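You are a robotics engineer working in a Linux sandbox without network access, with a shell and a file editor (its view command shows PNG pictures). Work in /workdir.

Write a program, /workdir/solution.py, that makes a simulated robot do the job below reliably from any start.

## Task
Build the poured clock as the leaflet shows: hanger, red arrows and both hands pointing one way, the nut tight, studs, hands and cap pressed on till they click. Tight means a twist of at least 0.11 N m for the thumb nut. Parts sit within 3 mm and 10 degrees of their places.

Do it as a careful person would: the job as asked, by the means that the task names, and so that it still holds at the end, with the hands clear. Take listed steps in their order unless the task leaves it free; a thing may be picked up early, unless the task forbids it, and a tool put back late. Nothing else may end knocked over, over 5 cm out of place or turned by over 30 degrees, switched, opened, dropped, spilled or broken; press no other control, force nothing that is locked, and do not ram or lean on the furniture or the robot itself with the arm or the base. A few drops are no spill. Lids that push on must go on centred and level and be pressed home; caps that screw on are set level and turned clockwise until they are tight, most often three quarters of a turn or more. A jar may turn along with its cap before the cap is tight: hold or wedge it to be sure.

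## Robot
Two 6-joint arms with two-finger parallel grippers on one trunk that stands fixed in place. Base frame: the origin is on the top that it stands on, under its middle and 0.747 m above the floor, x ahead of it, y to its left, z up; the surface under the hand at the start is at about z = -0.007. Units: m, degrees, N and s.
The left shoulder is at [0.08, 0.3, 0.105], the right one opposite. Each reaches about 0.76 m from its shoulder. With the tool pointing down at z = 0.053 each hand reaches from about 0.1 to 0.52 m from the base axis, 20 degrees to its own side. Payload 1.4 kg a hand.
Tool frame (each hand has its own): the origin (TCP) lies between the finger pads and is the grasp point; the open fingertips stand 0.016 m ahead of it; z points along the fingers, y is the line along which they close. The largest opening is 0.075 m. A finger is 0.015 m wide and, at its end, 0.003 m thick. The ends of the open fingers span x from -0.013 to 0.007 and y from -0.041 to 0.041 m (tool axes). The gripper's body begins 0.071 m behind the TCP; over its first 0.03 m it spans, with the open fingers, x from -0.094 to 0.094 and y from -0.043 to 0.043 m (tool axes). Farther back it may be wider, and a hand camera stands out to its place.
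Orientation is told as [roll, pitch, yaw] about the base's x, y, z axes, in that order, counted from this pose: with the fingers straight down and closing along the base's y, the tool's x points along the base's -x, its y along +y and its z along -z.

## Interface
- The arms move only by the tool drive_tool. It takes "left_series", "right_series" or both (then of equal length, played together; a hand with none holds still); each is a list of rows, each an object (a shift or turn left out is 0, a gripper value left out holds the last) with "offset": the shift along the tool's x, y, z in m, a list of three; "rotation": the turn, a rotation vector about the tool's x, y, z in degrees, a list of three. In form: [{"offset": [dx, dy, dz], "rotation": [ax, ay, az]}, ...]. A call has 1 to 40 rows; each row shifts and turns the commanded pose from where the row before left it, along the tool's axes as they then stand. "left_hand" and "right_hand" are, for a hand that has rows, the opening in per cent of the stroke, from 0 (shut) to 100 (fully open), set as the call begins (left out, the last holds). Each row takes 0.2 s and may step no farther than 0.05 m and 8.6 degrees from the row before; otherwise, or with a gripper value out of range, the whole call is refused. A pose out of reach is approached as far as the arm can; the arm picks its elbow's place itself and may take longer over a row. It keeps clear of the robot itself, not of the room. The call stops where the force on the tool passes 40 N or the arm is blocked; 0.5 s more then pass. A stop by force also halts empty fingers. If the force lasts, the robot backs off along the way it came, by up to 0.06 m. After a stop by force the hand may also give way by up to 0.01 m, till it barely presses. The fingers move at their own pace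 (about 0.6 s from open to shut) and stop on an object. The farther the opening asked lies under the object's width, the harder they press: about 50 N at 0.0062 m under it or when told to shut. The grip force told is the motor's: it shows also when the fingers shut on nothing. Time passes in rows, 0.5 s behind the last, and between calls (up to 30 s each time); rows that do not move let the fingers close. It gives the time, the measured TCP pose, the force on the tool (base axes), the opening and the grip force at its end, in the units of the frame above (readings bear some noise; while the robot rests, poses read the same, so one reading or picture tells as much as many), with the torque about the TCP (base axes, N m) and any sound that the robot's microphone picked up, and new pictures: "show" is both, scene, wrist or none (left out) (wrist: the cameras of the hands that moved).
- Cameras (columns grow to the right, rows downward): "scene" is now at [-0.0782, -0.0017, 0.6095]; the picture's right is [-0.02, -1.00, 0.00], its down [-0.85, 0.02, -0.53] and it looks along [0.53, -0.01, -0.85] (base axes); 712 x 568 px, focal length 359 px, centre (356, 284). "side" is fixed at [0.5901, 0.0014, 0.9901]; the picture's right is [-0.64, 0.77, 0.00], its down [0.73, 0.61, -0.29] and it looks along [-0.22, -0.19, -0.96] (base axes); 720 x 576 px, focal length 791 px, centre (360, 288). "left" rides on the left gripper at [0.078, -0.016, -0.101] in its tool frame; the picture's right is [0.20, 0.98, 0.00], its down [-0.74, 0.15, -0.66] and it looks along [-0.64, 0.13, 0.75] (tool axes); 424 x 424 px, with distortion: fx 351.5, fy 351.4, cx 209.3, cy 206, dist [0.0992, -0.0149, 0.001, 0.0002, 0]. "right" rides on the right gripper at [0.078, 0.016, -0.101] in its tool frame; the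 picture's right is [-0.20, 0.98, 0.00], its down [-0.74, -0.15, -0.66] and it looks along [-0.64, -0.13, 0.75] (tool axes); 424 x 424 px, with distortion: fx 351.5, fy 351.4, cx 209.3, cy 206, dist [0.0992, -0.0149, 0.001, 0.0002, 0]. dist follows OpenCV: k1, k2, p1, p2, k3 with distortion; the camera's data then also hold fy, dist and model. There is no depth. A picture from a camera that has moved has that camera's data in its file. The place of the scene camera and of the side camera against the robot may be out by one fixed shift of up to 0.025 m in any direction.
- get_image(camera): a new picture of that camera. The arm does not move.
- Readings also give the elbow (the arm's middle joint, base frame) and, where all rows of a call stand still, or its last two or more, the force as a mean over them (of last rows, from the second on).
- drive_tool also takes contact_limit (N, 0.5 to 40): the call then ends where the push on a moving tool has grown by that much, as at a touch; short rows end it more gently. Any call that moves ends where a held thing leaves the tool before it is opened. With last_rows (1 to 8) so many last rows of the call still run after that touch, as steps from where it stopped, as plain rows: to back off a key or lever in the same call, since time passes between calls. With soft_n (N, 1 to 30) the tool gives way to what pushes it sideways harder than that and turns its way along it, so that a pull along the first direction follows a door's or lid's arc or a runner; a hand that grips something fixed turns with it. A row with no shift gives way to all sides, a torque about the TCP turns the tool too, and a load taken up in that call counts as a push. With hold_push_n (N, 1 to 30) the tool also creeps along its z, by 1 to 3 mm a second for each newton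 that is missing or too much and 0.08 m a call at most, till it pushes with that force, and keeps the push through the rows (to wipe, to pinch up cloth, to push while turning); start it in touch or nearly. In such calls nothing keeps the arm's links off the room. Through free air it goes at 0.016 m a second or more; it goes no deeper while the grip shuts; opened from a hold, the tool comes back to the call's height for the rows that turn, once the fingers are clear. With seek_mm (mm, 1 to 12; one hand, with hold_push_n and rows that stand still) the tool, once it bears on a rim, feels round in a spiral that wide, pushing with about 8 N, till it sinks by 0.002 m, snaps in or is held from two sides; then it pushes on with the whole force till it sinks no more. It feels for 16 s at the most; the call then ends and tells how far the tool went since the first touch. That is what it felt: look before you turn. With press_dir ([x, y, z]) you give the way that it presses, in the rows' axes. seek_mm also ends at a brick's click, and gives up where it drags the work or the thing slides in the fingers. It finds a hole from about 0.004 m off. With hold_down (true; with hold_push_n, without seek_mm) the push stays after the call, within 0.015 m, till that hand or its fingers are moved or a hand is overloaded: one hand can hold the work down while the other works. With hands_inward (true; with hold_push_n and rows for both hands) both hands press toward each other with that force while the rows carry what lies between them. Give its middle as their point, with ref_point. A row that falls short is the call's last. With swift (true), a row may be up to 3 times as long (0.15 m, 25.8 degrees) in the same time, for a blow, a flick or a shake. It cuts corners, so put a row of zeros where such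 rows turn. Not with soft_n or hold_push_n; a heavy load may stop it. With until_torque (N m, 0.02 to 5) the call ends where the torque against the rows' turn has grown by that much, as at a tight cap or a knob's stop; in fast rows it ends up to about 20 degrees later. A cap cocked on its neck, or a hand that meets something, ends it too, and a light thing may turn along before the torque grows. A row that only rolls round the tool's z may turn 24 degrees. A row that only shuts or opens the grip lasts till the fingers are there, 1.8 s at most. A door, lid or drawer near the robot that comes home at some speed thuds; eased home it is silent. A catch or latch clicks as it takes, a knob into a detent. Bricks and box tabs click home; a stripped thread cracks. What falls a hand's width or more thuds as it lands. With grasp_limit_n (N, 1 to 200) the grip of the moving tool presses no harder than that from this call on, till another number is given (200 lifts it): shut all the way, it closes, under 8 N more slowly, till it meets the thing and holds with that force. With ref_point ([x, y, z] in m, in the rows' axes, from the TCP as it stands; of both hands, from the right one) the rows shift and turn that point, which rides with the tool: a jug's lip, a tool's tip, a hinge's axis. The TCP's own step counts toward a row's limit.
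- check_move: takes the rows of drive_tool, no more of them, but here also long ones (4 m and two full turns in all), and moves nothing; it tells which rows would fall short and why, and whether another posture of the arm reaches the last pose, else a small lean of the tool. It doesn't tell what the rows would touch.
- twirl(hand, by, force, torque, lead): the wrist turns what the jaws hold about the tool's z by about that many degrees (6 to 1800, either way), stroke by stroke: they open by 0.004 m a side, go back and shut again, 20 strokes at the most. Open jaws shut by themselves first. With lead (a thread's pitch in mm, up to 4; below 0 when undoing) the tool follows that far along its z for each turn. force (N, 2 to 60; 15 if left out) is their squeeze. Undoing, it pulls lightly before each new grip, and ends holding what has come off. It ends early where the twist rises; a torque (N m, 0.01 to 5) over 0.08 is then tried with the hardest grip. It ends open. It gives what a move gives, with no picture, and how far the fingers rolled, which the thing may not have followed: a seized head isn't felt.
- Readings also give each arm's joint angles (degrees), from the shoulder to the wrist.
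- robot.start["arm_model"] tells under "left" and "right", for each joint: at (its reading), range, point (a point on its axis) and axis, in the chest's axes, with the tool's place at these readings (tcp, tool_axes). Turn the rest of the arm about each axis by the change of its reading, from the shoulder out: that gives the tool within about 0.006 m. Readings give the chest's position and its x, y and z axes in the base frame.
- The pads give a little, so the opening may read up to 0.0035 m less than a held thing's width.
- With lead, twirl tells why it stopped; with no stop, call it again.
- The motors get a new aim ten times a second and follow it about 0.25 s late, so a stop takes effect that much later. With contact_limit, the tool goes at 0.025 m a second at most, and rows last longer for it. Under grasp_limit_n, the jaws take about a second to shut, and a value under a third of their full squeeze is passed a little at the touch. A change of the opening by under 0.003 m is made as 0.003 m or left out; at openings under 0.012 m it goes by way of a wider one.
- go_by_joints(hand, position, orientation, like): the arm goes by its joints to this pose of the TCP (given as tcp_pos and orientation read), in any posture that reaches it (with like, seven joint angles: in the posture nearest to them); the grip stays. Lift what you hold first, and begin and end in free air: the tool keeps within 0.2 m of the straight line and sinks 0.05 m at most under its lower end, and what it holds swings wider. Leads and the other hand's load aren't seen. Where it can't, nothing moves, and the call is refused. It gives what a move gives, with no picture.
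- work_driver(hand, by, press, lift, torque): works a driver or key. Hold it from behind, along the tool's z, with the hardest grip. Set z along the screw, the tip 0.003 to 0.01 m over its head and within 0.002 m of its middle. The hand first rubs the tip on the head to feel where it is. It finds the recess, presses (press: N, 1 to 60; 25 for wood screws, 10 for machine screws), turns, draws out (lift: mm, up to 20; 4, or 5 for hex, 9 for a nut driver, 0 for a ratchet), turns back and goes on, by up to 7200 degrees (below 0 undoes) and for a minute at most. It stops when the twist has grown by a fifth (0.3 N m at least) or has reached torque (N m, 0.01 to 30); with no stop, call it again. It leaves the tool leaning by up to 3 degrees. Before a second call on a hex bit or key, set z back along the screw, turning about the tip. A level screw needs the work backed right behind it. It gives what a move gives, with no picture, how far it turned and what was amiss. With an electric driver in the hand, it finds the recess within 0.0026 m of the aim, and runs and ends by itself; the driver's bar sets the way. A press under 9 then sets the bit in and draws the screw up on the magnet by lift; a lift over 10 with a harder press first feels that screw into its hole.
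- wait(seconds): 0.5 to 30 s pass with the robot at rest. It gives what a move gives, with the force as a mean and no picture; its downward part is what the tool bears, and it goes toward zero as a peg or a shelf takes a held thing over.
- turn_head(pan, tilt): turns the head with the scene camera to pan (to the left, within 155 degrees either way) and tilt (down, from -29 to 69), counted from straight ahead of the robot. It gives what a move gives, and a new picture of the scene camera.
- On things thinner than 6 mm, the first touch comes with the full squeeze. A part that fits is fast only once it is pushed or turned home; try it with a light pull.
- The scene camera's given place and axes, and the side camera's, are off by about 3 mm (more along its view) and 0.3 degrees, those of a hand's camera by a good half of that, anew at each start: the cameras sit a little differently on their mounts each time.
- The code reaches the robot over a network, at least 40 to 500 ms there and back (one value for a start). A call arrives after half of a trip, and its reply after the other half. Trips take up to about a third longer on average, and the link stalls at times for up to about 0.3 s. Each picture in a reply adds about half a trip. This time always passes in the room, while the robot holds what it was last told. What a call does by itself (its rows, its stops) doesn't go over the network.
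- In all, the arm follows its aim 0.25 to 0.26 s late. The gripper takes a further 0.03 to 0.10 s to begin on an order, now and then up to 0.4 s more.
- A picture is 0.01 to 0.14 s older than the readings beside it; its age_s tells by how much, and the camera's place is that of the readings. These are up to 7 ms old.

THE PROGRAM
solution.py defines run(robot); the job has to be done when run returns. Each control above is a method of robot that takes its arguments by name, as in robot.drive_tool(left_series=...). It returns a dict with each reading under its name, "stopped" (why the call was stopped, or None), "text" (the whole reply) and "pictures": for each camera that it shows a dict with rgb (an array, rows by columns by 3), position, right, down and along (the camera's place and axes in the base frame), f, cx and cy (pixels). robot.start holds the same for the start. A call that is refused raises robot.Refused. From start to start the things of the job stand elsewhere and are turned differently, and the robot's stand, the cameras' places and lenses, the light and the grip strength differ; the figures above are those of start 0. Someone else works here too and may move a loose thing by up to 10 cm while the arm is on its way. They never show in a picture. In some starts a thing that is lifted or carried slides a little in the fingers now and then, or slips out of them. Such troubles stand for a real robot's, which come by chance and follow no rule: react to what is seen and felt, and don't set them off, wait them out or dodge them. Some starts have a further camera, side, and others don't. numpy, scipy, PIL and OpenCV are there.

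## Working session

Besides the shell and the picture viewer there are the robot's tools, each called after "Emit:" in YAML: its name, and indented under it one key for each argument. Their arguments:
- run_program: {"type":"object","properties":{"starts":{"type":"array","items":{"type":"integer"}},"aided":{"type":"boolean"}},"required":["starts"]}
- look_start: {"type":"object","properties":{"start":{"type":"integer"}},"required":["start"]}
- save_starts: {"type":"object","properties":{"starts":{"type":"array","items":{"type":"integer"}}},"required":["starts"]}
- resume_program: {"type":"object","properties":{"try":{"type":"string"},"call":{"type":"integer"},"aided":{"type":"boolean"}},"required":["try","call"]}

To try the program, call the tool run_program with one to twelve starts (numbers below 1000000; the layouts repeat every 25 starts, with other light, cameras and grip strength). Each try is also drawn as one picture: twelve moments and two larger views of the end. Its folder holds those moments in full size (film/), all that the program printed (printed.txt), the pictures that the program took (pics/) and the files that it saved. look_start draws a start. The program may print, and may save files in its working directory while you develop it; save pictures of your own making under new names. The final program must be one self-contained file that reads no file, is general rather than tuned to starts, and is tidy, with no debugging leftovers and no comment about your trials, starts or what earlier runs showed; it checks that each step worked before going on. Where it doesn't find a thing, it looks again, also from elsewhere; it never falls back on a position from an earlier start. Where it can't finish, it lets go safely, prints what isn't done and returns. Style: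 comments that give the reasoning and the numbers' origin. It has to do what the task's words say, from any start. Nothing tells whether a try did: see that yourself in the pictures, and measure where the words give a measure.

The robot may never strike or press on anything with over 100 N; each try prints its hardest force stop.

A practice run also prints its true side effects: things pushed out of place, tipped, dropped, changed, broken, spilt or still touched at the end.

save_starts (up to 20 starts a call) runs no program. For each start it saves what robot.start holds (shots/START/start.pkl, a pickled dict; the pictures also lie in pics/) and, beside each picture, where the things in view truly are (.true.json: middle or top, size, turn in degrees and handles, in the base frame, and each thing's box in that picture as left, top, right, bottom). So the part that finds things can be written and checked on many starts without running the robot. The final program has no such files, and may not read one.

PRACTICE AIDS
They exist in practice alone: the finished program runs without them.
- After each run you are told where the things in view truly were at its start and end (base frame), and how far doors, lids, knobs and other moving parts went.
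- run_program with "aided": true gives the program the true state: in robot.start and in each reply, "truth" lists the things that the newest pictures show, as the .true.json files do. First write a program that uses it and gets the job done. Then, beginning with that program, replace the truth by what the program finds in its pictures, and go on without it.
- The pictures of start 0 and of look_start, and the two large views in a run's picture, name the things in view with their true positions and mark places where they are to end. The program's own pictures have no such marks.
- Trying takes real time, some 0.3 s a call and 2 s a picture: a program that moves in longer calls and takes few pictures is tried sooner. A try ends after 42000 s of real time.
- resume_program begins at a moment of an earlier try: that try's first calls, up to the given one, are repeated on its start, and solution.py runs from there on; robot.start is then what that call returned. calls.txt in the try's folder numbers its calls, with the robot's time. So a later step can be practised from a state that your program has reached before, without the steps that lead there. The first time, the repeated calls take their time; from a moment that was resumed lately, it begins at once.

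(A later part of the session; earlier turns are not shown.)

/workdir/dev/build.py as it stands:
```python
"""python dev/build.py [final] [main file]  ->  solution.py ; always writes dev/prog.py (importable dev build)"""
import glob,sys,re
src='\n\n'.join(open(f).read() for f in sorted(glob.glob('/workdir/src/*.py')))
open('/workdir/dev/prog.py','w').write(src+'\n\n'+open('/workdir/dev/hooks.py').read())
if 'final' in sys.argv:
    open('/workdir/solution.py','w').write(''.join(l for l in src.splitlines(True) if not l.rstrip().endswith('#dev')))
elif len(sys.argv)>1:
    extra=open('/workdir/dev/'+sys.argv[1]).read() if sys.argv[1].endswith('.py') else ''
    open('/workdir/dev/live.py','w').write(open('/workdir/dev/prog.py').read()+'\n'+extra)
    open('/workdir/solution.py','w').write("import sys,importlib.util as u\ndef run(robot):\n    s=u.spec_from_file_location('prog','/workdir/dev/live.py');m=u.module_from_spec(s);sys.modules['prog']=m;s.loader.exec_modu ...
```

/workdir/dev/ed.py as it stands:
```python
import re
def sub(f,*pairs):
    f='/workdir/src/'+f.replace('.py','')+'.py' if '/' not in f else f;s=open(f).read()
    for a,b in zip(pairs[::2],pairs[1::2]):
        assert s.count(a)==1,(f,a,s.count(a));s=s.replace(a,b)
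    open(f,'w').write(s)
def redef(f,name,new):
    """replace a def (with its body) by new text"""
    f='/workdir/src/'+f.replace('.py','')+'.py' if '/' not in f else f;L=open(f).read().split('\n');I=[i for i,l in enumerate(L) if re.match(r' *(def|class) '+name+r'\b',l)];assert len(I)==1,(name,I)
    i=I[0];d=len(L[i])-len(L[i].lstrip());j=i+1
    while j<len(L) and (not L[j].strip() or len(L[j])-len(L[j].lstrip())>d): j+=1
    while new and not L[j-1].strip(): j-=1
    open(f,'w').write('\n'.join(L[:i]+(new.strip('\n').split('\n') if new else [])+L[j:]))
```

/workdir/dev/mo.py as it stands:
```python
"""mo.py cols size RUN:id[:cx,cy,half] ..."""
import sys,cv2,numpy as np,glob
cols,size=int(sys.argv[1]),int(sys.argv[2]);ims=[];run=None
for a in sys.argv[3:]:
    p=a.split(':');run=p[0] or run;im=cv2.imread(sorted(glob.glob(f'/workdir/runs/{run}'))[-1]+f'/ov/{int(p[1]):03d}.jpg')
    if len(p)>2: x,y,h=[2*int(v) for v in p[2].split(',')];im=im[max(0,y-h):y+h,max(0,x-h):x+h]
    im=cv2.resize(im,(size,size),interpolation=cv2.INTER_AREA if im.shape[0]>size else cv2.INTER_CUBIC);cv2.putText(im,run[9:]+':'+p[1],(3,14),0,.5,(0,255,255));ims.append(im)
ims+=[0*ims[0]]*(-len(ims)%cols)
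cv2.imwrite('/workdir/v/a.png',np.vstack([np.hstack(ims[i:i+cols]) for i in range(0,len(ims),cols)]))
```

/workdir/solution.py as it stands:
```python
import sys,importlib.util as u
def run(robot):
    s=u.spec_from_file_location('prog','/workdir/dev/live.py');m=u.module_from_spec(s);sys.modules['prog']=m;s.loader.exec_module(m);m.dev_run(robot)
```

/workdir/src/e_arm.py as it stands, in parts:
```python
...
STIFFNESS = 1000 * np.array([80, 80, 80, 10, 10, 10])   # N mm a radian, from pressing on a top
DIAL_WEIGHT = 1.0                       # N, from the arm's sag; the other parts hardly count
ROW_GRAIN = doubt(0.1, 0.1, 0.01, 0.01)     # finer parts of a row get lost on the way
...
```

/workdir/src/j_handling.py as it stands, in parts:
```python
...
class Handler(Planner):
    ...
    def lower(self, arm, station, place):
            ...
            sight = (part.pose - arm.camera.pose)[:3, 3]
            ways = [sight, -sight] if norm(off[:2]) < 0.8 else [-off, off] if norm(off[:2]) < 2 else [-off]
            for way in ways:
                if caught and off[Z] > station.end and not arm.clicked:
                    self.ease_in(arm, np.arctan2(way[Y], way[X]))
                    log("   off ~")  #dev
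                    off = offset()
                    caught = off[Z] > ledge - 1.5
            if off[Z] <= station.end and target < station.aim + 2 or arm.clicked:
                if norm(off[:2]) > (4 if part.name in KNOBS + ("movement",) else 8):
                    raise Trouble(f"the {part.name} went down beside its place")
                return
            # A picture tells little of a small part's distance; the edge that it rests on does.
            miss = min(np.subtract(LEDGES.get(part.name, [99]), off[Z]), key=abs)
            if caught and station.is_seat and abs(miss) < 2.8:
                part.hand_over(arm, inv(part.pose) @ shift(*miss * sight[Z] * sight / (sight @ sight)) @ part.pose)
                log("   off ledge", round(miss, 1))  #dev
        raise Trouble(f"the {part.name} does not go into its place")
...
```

```bash
cd /workdir/runs; awk '/== put thumb/,0' 074_start1007/log.txt | grep -E "off \[|ledge|TRUE stud|TROUBLE|==|plan" | cut -c1-130 | awk '/off/{printf "%s", $0; next}{print "\n" $0}' | sed 's/   off / /g' | grep -v '^$' | head -40
```

```text
== put thumb nut call 273 real 359s cpu 37s
plan stud left lean 4 way 28 tip 0 cost 0.6 pick 0.3 4 stations
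   TRUE stud [126. -55.  25.] z [18. 32.] yaw -34.0 tilt 1 | est [117.8 -53.1  26.8] yaw -0.6 tilt 0.2
== held stud call 388 real 874s cpu 45s
 [-0.11 -0.01  1.  ] [-0.14 -0.07  0.75]
   TRUE stud [293. 165.  34.] z [27. 41.] yaw 41.0 tilt 0 | est [285.3 166.5  36. ] yaw 74.1 tilt 0.0
== put stud call 405 real 909s cpu 46s
plan stud left lean 138 way 8 tip 0 cost 14.2 pick 1.1 21 stations
   TRUE stud [ 135. -114.   25.] z [19. 32.] yaw 5.0 tilt 180 | est [ 126.1 -112.6   27. ] yaw -59.1 tilt 179.5
== held stud call 419 real 921s cpu 49s
   TRUE stud [110.  96.   0.] z [-8.  7.] yaw 30.0 tilt 92 | est [102.5  98.5   1.3] yaw 120.4 tilt 90.0
   TRUE stud [110.  96.   0.] z [-8.  7.] yaw 30.0 tilt 92 | est [102.5  98.5   1.3] yaw 120.4 tilt 90.0
== put stud call 440 real 940s cpu 50s
   TRUE stud [110.  96.   0.] z [-8.  7.] yaw 30.0 tilt 92 | est [102.6  98.5   1.2] yaw 120.2 tilt 90.1
plan stud left lean 54 way 18 tip 2 cost 12.1 pick 1.0 3 stations
   TRUE stud [112.  95.  25.] z [18. 33.] yaw 38.0 tilt 92 | est [103.2  98.5  27.3] yaw 128.5 tilt 90.5
== held stud call 461 real 955s cpu 53s
 [1.87 0.86 5.62] [-0.81 -0.54  2.65] [-0.19 -0.55  3.19] [-1.1  -0.67  3.17] [-2.26 -1.2   2.71] ledge 1.7 [-0.15 -0.26  7.37] [-1.29 -0.81  4.86] [-0.72 -0.54  5.01] [-1.21 -0.91  4.74] [-1.62 -0.71  4.38] ledge 0.0 [0.11 0.46 7.36] [-1.27 -0.84  4.68] [-0.7  -0.61  5.09] [-1.24 -0.73  4.64] [-1.31 -1.01  3.99] ledge 0.4 [-0.55 -0.72  7.39] [-1.32 -0.77  4.75] [-0.7  -0.48  5.  ] [-1.28 -0.92  4.81] [-2.34 -1.33  3.92] ledge 0.5 [-0.83 -0.82  7.67] [-1.6  -0.89  4.93] [-0.84 -0.5   5.09] [-1.57 -0.85  4.96] [-1.86 -0.7   4.89] ledge -0.5 [ 3.   -0.47  7.82] [ 2.35 -0.74  7.76] [ 1.96 -0.12  7.93] [ 1.62 -0.41  7.79] [ 2.68 -0.91  7.77] [ 1.5  -0.8   7.76] [-0.98 -0.85  4.47] [-0.6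  -0.5   5.08] [-1.52 -0.84  4.7 ] [-1.89 -0.62  4.58] ledge -0.2 [2.37 0.2  7.73] [ 1.26 -0.49  7.72] [ 0.21 -0.05  7.5 ] [-1.5  -0.78  4.69]
TROUBLE the stud does not go into its place
== trouble call 547 real 1351s cpu 62s
 [0.16 0.48 7.74] [-1.18 -0.83  4.52] [-0.61 -0.7   4.87] [-1.08 -0.83  4.86] [-1.99 -1.31  4.11] ledge 0.3 [-0.4  -0.28  7.37] [-1.7  -0.54  5.15] [-0.73 -0.56  5.23] [-1.56 -0.79  4.93] [-1.59 -0.74  4.91] ledge -0.5 [3.88 0.08 7.66] [ 2.98 -0.48  7.68] [ 2.71 -1.48  7.62] [ 1.99 -1.49  7.38] [ 0.11 -0.53  7.19] [-1.18 -0.67  4.5 ] [-0.69 -0.68  5.05] [-1.46 -0.71  4.72] [-1.43 -0.83  4.24] ledge 0.2 [ 0.29 -0.78  5.59] [ 0.41 -0.35  4.93] [-0.98 -0.16  4.5 ] ledge -0.1 [-1.07 -0.64  5.27] [-1.68 -0.65  5.02] [-2.24 -0.68  4.06] ledge 0.3 [-0.82 -0.72  5.69] [-1.13 -0.71  5.41] [-2.41 -1.04  4.88] ledge -0.5 [-0.38 -0.37  5.14] [-1.05 -0.71  4.91] [-1.68 -0.67  4.84] ledge -0.4 [-0.05  0.34  6.57] [-1.11 -0.6   4.4 ] [-0.41 -0.67  4.79] [-0.97 -0.66  4.59] [-1.81 -0.96  4.46] ledge -0.1 [0.54 1.59 6.89] [-0.53 -0.2   4.14] [-0.23 -0.37  4.58] [-0.76 -0.57  4.4 ] [-0.85 -0.71  4.59] ledge -0.2
TROUBLE the stud does not go into its place
== trouble call 665 real 1808s cpu 72s
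plan stud left lean 40 way 18 tip 0 cost 2.3 pick 1.2 21 stations
   TRUE stud [291. -32.   0.] z [-9.  8.] yaw 50.0 tilt 92 | est [283.9 -30.6   0.7] yaw 140.6 tilt 90.1
   TRUE stud [291. -32.   0.] z [-9.  8.] yaw 50.0 tilt 92 | est [283.9 -30.6   0.7] yaw 140.6 tilt 90.1
== put stud call 714 real 1849s cpu 77s
   TRUE stud [291. -32.   0.] z [-9.  8.] yaw 50.0 tilt 92 | est [283.4 -30.4   0.7] yaw 141.2 tilt 90.0
plan stud left lean 48 way 18 tip 0 cost 5.4 pick 1.1 3 stations
   TRUE stud [293. -31.  26.] z [17. 35.] yaw 50.0 tilt 92 | est [285.3 -29.   27.1] yaw 141.1 tilt 90.1
== held stud call 739 real 1870s cpu 80s
 [0.99 0.62 4.04] [-0.13 -0.43  1.39] [ 0.46 -0.18  1.39]
   TRUE stud [281.  45.  34.] z [27. 41.] yaw -26.0 tilt 0 | est [273.4  45.9  35. ] yaw 34.6 tilt 0.4
== put stud call 764 real 1928s cpu 82s
plan stud right lean 16 way 4 tip 0 cost 0.9 pick 0.4 2 stations
   TRUE stud [422. -48.  25.] z [18. 32.] yaw -26.0 tilt 1 | est [414.9 -45.8  26.1] yaw 0.1 tilt 0.5
== held stud call 776 real 1938s cpu 83s
 [0.22 0.4  0.55] [0.45 0.87 0.4 ]
   TRUE stud [227. 111.  34.] z [27. 41.] yaw 8.0 tilt 0 | est [219.7 112.3  35.2] yaw 34.7 tilt 0.4
== put stud call 795 real 1972s cpu 85s
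```

```bash
cd /workdir/dev; sed -i 's/^DIAL_WEIGHT = 1.0 /DIAL_WEIGHT = 0.8 /' ../src/e_arm.py; grep -A26 "held stud call 461" ../runs/074_start1007/log.txt | cut -c1-150; ./E mo.py 4 320 074_start39:220:210,130,110 :221:210,130,110 :222:210,130,110 :224:210,130,110 $(grep -A45 "held stud call 461" ../runs/074_start1007/log.txt | grep -oE "^   p[0-9]+" | tr -d ' p' | tail -n 9 | head -8 | sed 's/.*/074_start1007:&:210,150,60/')
```

```text
== held stud call 461 real 955s cpu 53s
  route crowding 165.6 rows 36.5
  route crowding 0.3 rows 13.4
  c464 l 14r at [264.6 302.9 385.6] lag [-0.3  1.1 -0.3] F [-1. -1. -4.] op 10.4   
  c466 l 27r at [261.9  43.2  71.7] lag [-0.3 -0.9 -1.5] F [ 1. -0.  1.] op 10.4   
   p142:  dial(152 0.95 0.9 m1.8) thum(91 0.92 0.9 m0.9) boar(60 1.00 0.8 m1.0) hold(46 0.85 0.6 m1.6) move(39 0.82 0.5 m0.3) move(39 0.87 0.5 m0.2) s
  c468 l 3r at [262.2  42.7  56.9] lag [-0.2 -0.1 -1.6] F [0. 0. 0.] op 10.4   
   p143:  dial(127 0.91 0.9 m1.4) thum(90 0.88 0.9 m0.6) boar(46 1.00 0.7 m0.7) move(43 0.91 0.5 m0.5) hold(42 0.86 0.6 m1.0) stud(19 0.95 1.0 m0.3)
   miss [-0.47 -0.75  0.22]
  c470 l 5r at [264.2  43.   52.5] lag [-2.1 -0.1 -6.8] F [0. 0. 2.] op 10.4   
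   p144:  dial(127 0.90 0.9 m1.2) thum(91 0.92 0.9 m0.6) move(48 0.88 0.5 m1.6) hold(42 0.90 0.6 m1.3) boar(39 1.00 0.7 m1.2) stud(19 0.84 1.0 m0.3)
   off [1.87 0.86 5.62]
  c472 l 12r at [262.1  41.9  49.3] lag [ -2.7   3.3 -13. ] F [-1. -2.  3.] op 10.4   
   off ~
   p145:  dial(113 0.88 0.9 m1.4) thum(91 0.86 0.9 m0.4) move(48 0.96 0.5 m1.7) hold(44 0.89 0.6 m2.3) boar(37 1.00 0.7 m0.8) stud(19 0.89 1.0 m0.2)
   off [-0.81 -0.54  2.65]
  c474 l 4r at [262.   41.3  50. ] lag [-0.7  1.8 -7.7] F [-2. -1.  3.] op 10.4   
   p146:  dial(114 0.82 0.9 m1.6) dial(116 0.94 0.9 m0.6)* thum(90 0.84 0.9 m0.1) hold(43 0.95 0.6 m2.6) move(45 0.93 0.5 m0.8) boar(41 1.00 0.7 m1.4)
   off [-0.19 -0.55  3.19]
  c476 l 12r at [260.5  40.5  49. ] lag [ -4.8   1.3 -15.5] F [0. 2. 4.] op 10.4   
   off ~
   p147:  dial(112 0.73 0.9 m4.0) dial(109 0.92 0.9 m1.1)* thum(90 0.87 0.9 m0.4) move(49 0.96 0.5 m0.8) hold(43 0.95 0.6 m3.5) boar(41 1.00 0.7 m1.2)
   off [-1.1  -0.67  3.17]
  c478 l 12r at [262.   41.4  49.6] lag [ -4.9   0.9 -15.4] F [0. 4. 4.] op 10.4   
   off ~
   p148:  dial(111 0.84 0.9 m2.7) thum(92 0.89 0.9 m1.4) move(46 0.93 0.5 m0.9) hold!(45 0.49 0.6 m2.1) hold(45 0.96 0.6 m0.6)* boar(40 1.00 0.7 m2.4)
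   off [-2.26 -1.2   2.71]
```

View /workdir/v/a.png

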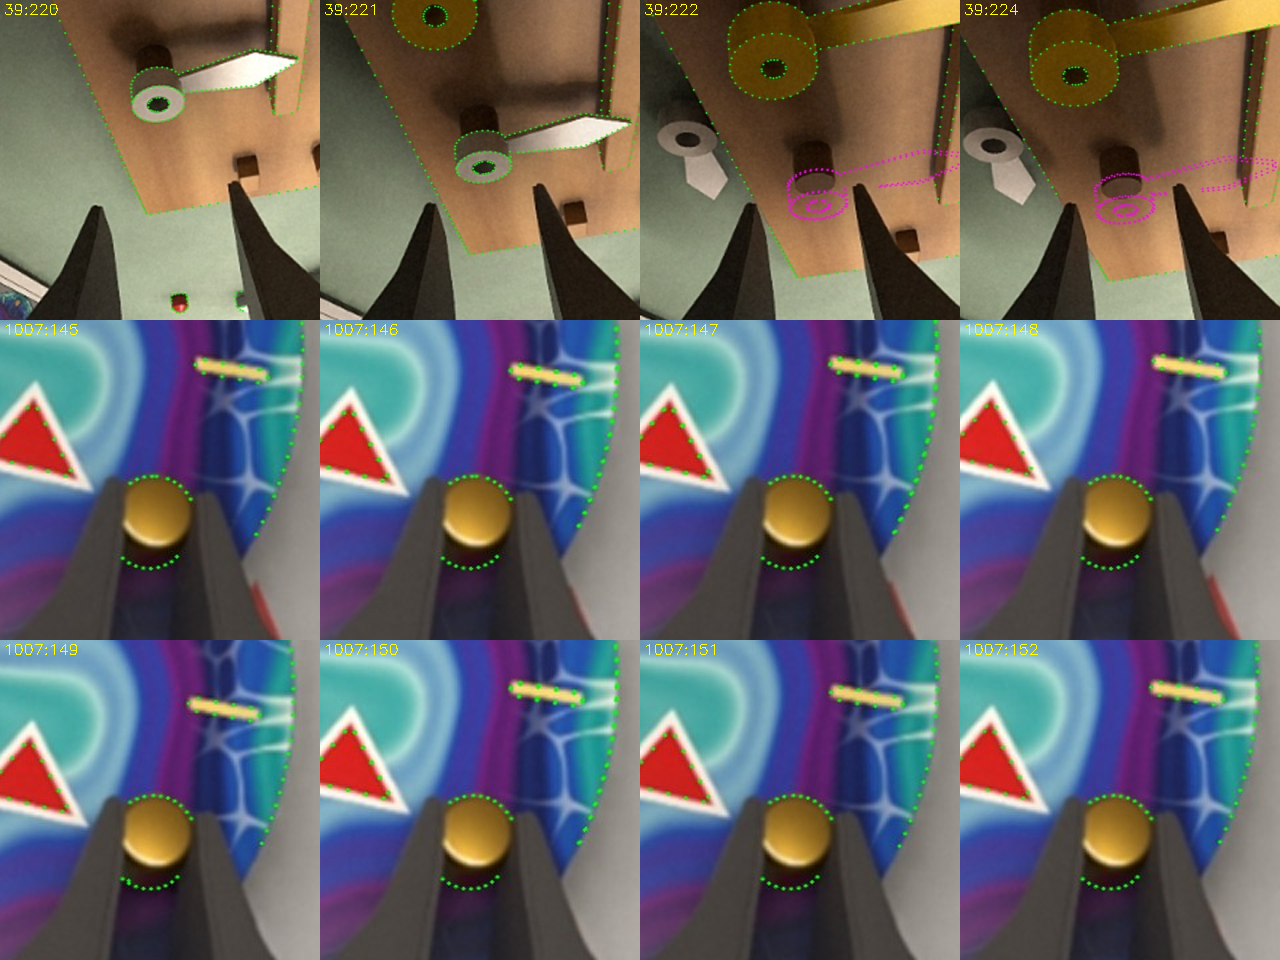

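```bash
cd /workdir/dev; ./E <<'X'
from ed import *
sub('j_handling','''            if off[Z] <= station.end and target < station.aim + 2 or arm.clicked:
''','''            sunk = part.name == "stud" and ledge > max(target + 5, off[Z] + 2.3)    # past its one edge
            if off[Z] <= station.end and target < station.aim + 2 or sunk or arm.clicked:
''')
X
python build.py run; echo "074_start89 189" > resume.txt
```

```text
(no output)
```

Emit:
resume_program:
  try: "074_start89"
  call: 189
  aided: true

```text
start 89: the program ran to its end; ended at 1306 s after 543 calls; force stops 0; side effects: none; picture: runs/075_start89/film.png
truly, at the start (base frame, m): clock holder middle [0.269, 0.113, 0.01], turned 23.0 degrees; clock movement middle [0.102, 0.07, 0.022], turned 118.0 degrees; steel hanger middle [0.347, -0.124, 0.012], turned -94.0 degrees; rubber washer middle [0.208, -0.115, 0.013], turned 176.0 degrees; poured dial middle [0.262, 0.315, 0.031], turned -170.0 degrees; steel washer middle [0.205, -0.165, 0.012], turned 176.0 degrees; thumb nut middle [0.202, -0.215, 0.015], turned 176.0 degrees; hour stud middle [0.125, -0.248, 0.0], turned -57.0 degrees; hour stud middle [0.106, -0.061, 0.0], turned -60.0 degrees; hour stud middle [0.456, -0.123, 0.0], turned -143.0 degrees; hour hand middle [0.36, -0.19, 0.015], turned 86.0 degrees; minute hand middle [0.343, -0.239, 0.015], turned 86.0 degrees; parts board middle [0.289, -0.18, 0.006], turned -94.0 degrees; leaflet middle [0.582, 0.08, 0.126], turned -87.0 degrees
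truly, at the end (base frame, m): clock holder middle [0.269, 0.113, 0.01], turned 23.0 degrees; clock movement middle [0.274, 0.102, 0.034], turned 23.0 degrees; steel hanger middle [0.263, 0.124, 0.023], turned 26.0 degrees; rubber washer middle [0.274, 0.103, 0.025], turned -149.0 degrees; poured dial middle [0.274, 0.102, 0.029], turned 24.0 degrees; steel washer middle [0.274, 0.102, 0.032], turned 162.0 degrees; thumb nut middle [0.274, 0.102, 0.037], turned -165.0 degrees; hour stud middle [0.298, 0.047, 0.034], turned -93.0 degrees; hour stud middle [0.329, 0.126, 0.034], turned -15.0 degrees; hour stud middle [0.249, 0.157, 0.034], turned -99.0 degrees; hour stud middle [0.219, 0.078, 0.034], turned 56.0 degrees; hour hand middle [0.268, 0.117, 0.047], turned 22.0 degrees; minute hand middle [0.262, 0.13, 0.054], turned 22.0 degrees; red cap middle [0.274, 0.102, 0.063], turned 135.0 degrees; wooden puck middle [0.263, 0.312, 0.011], turned 150.0 degrees; parts board middle [0.289, -0.18, 0.006], turned -94.0 degrees
The clock is built.
```

```bash
cd /workdir/dev; echo "074_start60 563" > resume.txt; awk '1;/== held steel/{exit}' ../runs/075_start89/log.txt | grep -vE "^   p[0-9]" | cut -c1-125 | head -120
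```

```text
== surveyed call 189 real 0s cpu 1s
  c191 l 10r at [266.5 299.8 381.4] lag [ 0.5 -1.5 -0.1] F [-0. -2. -3.] op 36.7   
plan dial right lean 90 way 30 tip 5 cost 29.6 pick 2.8 2 stations
  c193 r 23r at [309.9 235.   54.4] lag [-0.5  0.9 -1.4] F [2. 1. 0.] op 31.7 {'right_hand': 42.666666666666664}  
  c195 r 2r at [308.9 243.5  49.5] lag [-1.2  0.8 -1.6] F [-2. -2.  1.] op 31.7   
   miss [-0.54 -0.96 -0.89]
  c197 r 4r at [299.3 265.5  37.8] lag [ 0.1  2.3 -2.3] F [-2. -2. -0.] op 31.7   
   miss [ 0.94  1.01 -1.11]
  c199 r 4r at [297.7 269.2  61.7] lag [-2.2  2.1  8.8] F [-0. -0. -1.] op 13.7 {'right_hand': 18.666666666666668}  
  c200 r 4r at [293.8 272.   84.8] lag [-1.7  2.2  7.4] F [-1. -1. -1.] op 4.1 {'grasp_limit_n': 200, 'right_hand': 0.0}  
  c201 r 3r at [295.1 271.9  84.5] lag [-1.7  1.   3.7] F [3. 5. 0.] op 4.1 {'grasp_limit_n': 200, 'right_hand': 0.0}  
  c202 r 5r at [297.  272.  109.5] lag [-0.6 -0.2 11.3] F [-0. -0. -2.] op 4.1   
   TRUE dial [258. 321.  75.] z [ 25. 126.] yaw -167.0 tilt 28 | est [254.9 321.3  75.9] yaw -169.7 tilt 27.6
== held dial call 204 real 19s cpu 2s
  c207 r 10r at [249.5 262.8 113.3] lag [ 1.1  3.9 12.2] F [ 1. -1. -1.] op 4.1   
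  c210 r 3r at [251.2 264.  102.4] lag [-0.2  3.2  2.5] F [0. 1. 0.] op 4.1   
   miss [-0.52 -0.33 -3.32]
  c213 r 2r at [249.9 263.1  98.3] lag [1.2 4.  5.3] F [-2. -1. -1.] op 4.1   
   miss [2.   0.26 0.23]
  c216 r 2r at [249.8 263.2  98.5] lag [2.6 4.7 6.8] F [-1. -1.  0.] op 4.1   
   miss [ 1.19  0.53 -0.01]
  c219 r 4r at [250.9 263.6  92. ] lag [1.1 3.6 4.6] F [-0. -1.  0.] op 4.1   
   off [-0.64  0.07 -1.48]
  c222 r 9r at [251.3 264.5  72.7] lag [ -3.8 -16.3 -39.9] F [1. 1. 2.] op 4.1   
  c223 r 3r at [248.4 255.3  49.2] lag [ -0.4  -5.  -12.8] F [0. 2. 2.] op 13.1 {'right_hand': 17.333333333333332}  
  c224 r 3r at [247.2 251.5  43.3] lag [ 0.9 -1.2 -6.9] F [ 0. -0.  1.] op 32.2 {'right_hand': 42.666666666666664}  
  c225 r 8r at [228.3 219.1  40.1] lag [-1.6 -0.1  3.2] F [ 0.  1. -0.] op 32.2   
  c228 r 8r at [229.5 219.   92.3] lag [0.2 0.5 5.1] F [0. 1. 0.] op 32.2   
   TRUE dial [264. 326.  31.] z [28. 33.] yaw 140.0 tilt 0 | est [258.9 323.9  32.4] yaw 140.4 tilt 0.1
== put dial call 229 real 53s cpu 4s
plan dial right lean 90 way 35 tip 4 cost 17.2 pick 2.6 2 stations
  c231 r 12r at [311.2 240.2  55.7] lag [ 2.1  2.1 -3.4] F [-2. -1.  0.] op 32.2 {'right_hand': 42.666666666666664}  
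  c233 r 3r at [308.8 251.5  48.6] lag [-0.3  2.5 -1.9] F [-2. -2.  1.] op 32.2   
   miss [-0.34  0.45 -0.23]
  c235 r 4r at [300.7 274.3  36.3] lag [-0.4  3.2 -1.3] F [-2. -2.  0.] op 32.2   
   miss [0.51 1.93 1.1 ]
  c237 r 2r at [301.6 277.   36.6] lag [-1.3  1.1 -1.4] F [-4. -7.  0.] op 32.2   
   miss [-1.1  -0.53  0.31]
  c239 r 3r at [299.8 281.2  60.2] lag [-0.2  1.4  7.4] F [ 5.  7. -0.] op 14.2 {'right_hand': 18.666666666666668}  
  c240 r 3r at [295.1 282.1  75.5] lag [ 2.2  2.1 10.4] F [ 3.  3. -1.] op 4.7 {'grasp_limit_n': 200, 'right_hand': 0.0}  
  c241 r 3r at [296.6 281.4  74.9] lag [2.  1.5 6.9] F [ 1.  1. -1.] op 4.7 {'grasp_limit_n': 200, 'right_hand': 0.0}  
  c242 r 5r at [297.4 282.5  99. ] lag [-0.7  0.1 12.1] F [-0. -0. -0.] op 4.7   
   TRUE dial [259. 329.  69.] z [ 30. 108.] yaw 142.0 tilt 25 | est [255.6 328.7  69.5] yaw 140.9 tilt 24.7
== held dial call 244 real 73s cpu 6s
  c245 r 7r at [268.5 263.2  98.5] lag [-0.2  2.2 13.8] F [1. 2. 0.] op 4.7   
  c248 r 2r at [268.8 260.8  86.9] lag [0.  4.6 5.6] F [-3. -4. -1.] op 4.7   
   miss [ 1.03  1.38 -1.2 ]
  c251 r 2r at [269.  262.9  89.3] lag [0.6 4.7 6.9] F [-0. -2. -2.] op 4.7   
   miss [ 0.43 -0.29 -3.16]
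  c254 r 2r at [268.8 262.9  87.8] lag [1.2 3.9 6.2] F [-1. -1. -0.] op 4.7   
   miss [ 0.41  0.04 -1.86]
  c257 r 5r at [269.4 262.4  80.1] lag [0.4 3.1 4.1] F [ 0. -0.  0.] op 4.7   
   off [-0.34  0.15 -0.02]
  c260 r 7r at [271.9 263.7  66.1] lag [ -0.6 -11.4 -33.4] F [0. 2. 3.] op 4.7   
  c261 r 3r at [270.5 258.4  53.5] lag [  0.4  -4.1 -17. ] F [ 0. -1.  1.] op 12.6 {'right_hand': 17.333333333333332}  
  c262 r 3r at [270.  256.3  49.5] lag [  1.1  -1.9 -13. ] F [-2. -2.  1.] op 31.7 {'right_hand': 42.666666666666664}  
  c263 r 8r at [263.1 220.4  47.1] lag [ 0.7 -2.5  2.4] F [-0.  1. -1.] op 31.7   
  c264 r 8r at [263.7 220.6  99.4] lag [ 1.5 -0.1  5.3] F [ 0.  0. -0.] op 31.7   
  c267 r 20r at [ 267.9 -301.3  397.4] lag [-2.5 -1.5 -1. ] F [ 0.  1. -3.] op 31.7   
  c269 l 12r at [200.1 290.  162.9] lag [1.4 0.2 0.9] F [ 1. -0. -0.] op 74.9 {'left_hand': 100.0}  
   TRUE dial [260. 324.  31.] z [28. 33.] yaw 108.0 tilt 0 | est [256.9 321.8  32.5] yaw 108.7 tilt 0.2
== put dial call 270 real 119s cpu 8s
  c272 l 10r at [270.6 297.8 379.9] lag [ 0.9 -1.2  0.9] F [-1.  1. -2.] op 74.9   
plan dial right lean 90 way 1 tip 3 cost 6.0 pick 2.7 1 stations
  c274 r 24r at [304.5 236.   53.8] lag [-1.3  0.2 -1.8] F [-1. -1.  0.] op 31.7 {'right_hand': 42.666666666666664}  
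  c276 r 2r at [301.  242.5  50.1] lag [-1.7  1.6 -2.8] F [-1. -2.  0.] op 31.7   
   miss [-1.15  0.74 -1.24]
  c278 r 4r at [287.3 264.5  39.2] lag [-0.9  2.5 -2.8] F [-2. -3. -0.] op 31.7   
   miss [ 0.24  1.59 -0.98]
  c280 r 3r at [287.3 265.7  55.2] lag [-2.6  2.2 10.2] F [-5. -6. -0.] op 13.7 {'right_hand': 18.666666666666668}  
  c281 r 3r at [284.7 266.7  68.8] lag [-1.3  3.2 12.8] F [-1.  0. -2.] op 4.7 {'grasp_limit_n': 200, 'right_hand': 0.0}  
  c282 r 3r at [285.2 266.4  68.5] lag [-0.4  2.4  9.2] F [ 0.  1. -1.] op 4.7 {'grasp_limit_n': 200, 'right_hand': 0.0}  
  c283 r 5r at [286.5 265.5  86.9] lag [-1.   0.7 12.1] F [ 0. -1. -1.] op 4.7   
   TRUE dial [257. 325.  59.] z [25. 92.] yaw 108.0 tilt 22 | est [252.5 324.   62.1] yaw 108.4 tilt 21.6
== held dial call 285 real 138s cpu 9s
  c288 r 17r at [216.4  58.9  98.5] lag [-0.1  0.9  6. ] F [-1.  2.  0.] op 4.7   
  c291 r 3r at [217.   59.1  81.1] lag [0.1 1.4 7.8] F [-0.  0.  0.] op 4.5   
   miss [-0.74  0.79  1.91]
  c294 r 5r at [217.5  58.8  71.2] lag [-0.2  1.6  6.2] F [-2. -1. -0.] op 4.7   
   off [-1.06 -0.79 29.59]
  c297 r 5r at [218.6  60.   63.3] lag [1.5 1.2 5.5] F [-1.  0.  1.] op 4.7   
   off [ 0.67  0.18 21.31]
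  c300 r 5r at [215.8  59.1  55.1] lag [0.7 1.5 5.3] F [ 0. -0.  0.] op 4.7   
   off [ 0.37 -1.06 13.49]
  c303 r 3r at [216.5  58.   51.5] lag [0.9 0.9 3.3] F [ 0. -0. -1.] op 28.6 {'right_hand': 38.666666666666664}  
  c304 r 8r at [186.1  34.3  50. ] lag [-0.9  0.1  2. ] F [-0.  1. -4.] op 28.6   
  c307 r 8r at [186.   34.1 104.1] lag [0.7 1.2 2.4] F [-0.  2. -1.] op 28.6   
   TRUE dial [273. 100.  29.] z [26. 31.] yaw 26.0 tilt 0 | est [272.2  98.4  29.5] yaw 26.3 tilt 0.2
== put dial call 308 real 185s cpu 12s
   spin 3.2
   TRUE dial [273. 100.  29.] z [26. 31.] yaw 26.0 tilt 0 | est [272.2  98.4  29.5] yaw 26.3 tilt 0.2
   check right hand would fall short: row 10 (row 10: the arm would meet the robot's body; short by
plan steel washer right lean 16 way 17 tip 0 cost 1.6 pick 0.3 1 stations
  route crowding 0.6 rows 23.9
  c313 r 26r at [ 205.4 -168.1   54. ] lag [-0.7 -0.6 -1.5] F [-1. -0.  1.] op 38.5 {'right_hand': 52.0}  
  c315 r 3r at [ 204.8 -168.1   34. ] lag [-0.7 -0.5 -1.4] F [-1. -1.  1.] op 30.6 {'right_hand': 41.333333333333336}  
  c317 r 2r at [ 203.8 -169.2   23.8] lag [ 0.2  0.4 -1.2] F [0. 0. 1.] op 30.6   
   miss [1.28 1.01 0.53]
  c319 r 3r at [ 203.7 -168.7   24.1] lag [1.1 0.9 0.7] F [-1.  0.  0.] op 18.4 {'grasp_limit_n': 200, 'right_hand': 0.0}  
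  c322 r 6r at [ 203.9 -169.2   56.7] lag [0.4 0.9 2.6] F [-0.  0. -1.] op 18.4   
   in hand [-1.18  0.31  0.56  0.25  0.44 -0.03]
   TRUE steel washer [ 204. -164.   45.] z [44. 46.] yaw 177.0 tilt 0 | est [ 204.4 -167.7   45.9] yaw -93.4 tilt 0.4
== held steel washer call 323 real 202s cpu 14s
```

Emit:
resume_program:
  try: "074_start60"
  call: 563
  aided: true

```text
start 60: the program ran to its end; ended at 1130 s after 187 calls; force stops 0; side effects: none; picture: runs/076_start60/film.png
truly, at the start (base frame, m): clock holder middle [0.389, 0.05, 0.014], turned 110.0 degrees; clock movement middle [0.268, 0.36, 0.026], turned -34.0 degrees; steel hanger middle [0.426, -0.151, 0.016], turned -92.0 degrees; rubber washer middle [0.287, -0.145, 0.017], turned 178.0 degrees; poured dial middle [0.429, 0.308, 0.035], turned -166.0 degrees; steel washer middle [0.285, -0.195, 0.017], turned 178.0 degrees; thumb nut middle [0.283, -0.245, 0.02], turned 178.0 degrees; hour stud middle [0.232, 0.001, 0.005], turned 13.0 degrees; hour stud middle [0.197, -0.217, 0.005], turned 71.0 degrees; hour stud middle [0.171, -0.117, 0.005], turned -118.0 degrees; hour stud middle [0.53, -0.179, 0.005], turned -22.0 degrees; hour hand middle [0.441, -0.217, 0.019], turned 88.0 degrees; minute hand middle [0.425, -0.266, 0.019], turned 88.0 degrees; red cap middle [0.593, -0.173, 0.004], turned 143.0 degrees; parts board middle [0.37, -0.209, 0.01], turned -92.0 degrees; leaflet middle [0.643, 0.11, 0.13], turned -93.0 degrees
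truly, at the end (base frame, m): clock holder middle [0.389, 0.05, 0.014], turned 110.0 degrees; clock movement middle [0.401, 0.054, 0.038], turned 110.0 degrees; steel hanger middle [0.378, 0.047, 0.027], turned 109.0 degrees; rubber washer middle [0.401, 0.055, 0.029], turned -175.0 degrees; poured dial middle [0.401, 0.054, 0.033], turned 108.0 degrees; steel washer middle [0.401, 0.054, 0.037], turned -158.0 degrees; thumb nut middle [0.401, 0.054, 0.041], turned -162.0 degrees; hour stud middle [0.382, 0.111, 0.038], turned 43.0 degrees; hour stud middle [0.419, -0.003, 0.038], turned -151.0 degrees; hour stud middle [0.344, 0.036, 0.038], turned -80.0 degrees; hour stud middle [0.458, 0.073, 0.038], turned 108.0 degrees; hour hand middle [0.386, 0.048, 0.052], turned 111.0 degrees; minute hand middle [0.373, 0.044, 0.058], turned 110.0 degrees; red cap middle [0.401, 0.054, 0.068], turned -176.0 degrees; parts board middle [0.37, -0.209, 0.01], turned -92.0 degrees; wooden puck middle [0.429, 0.31, 0.015], turned 154.0 degrees
The clock is built.
```

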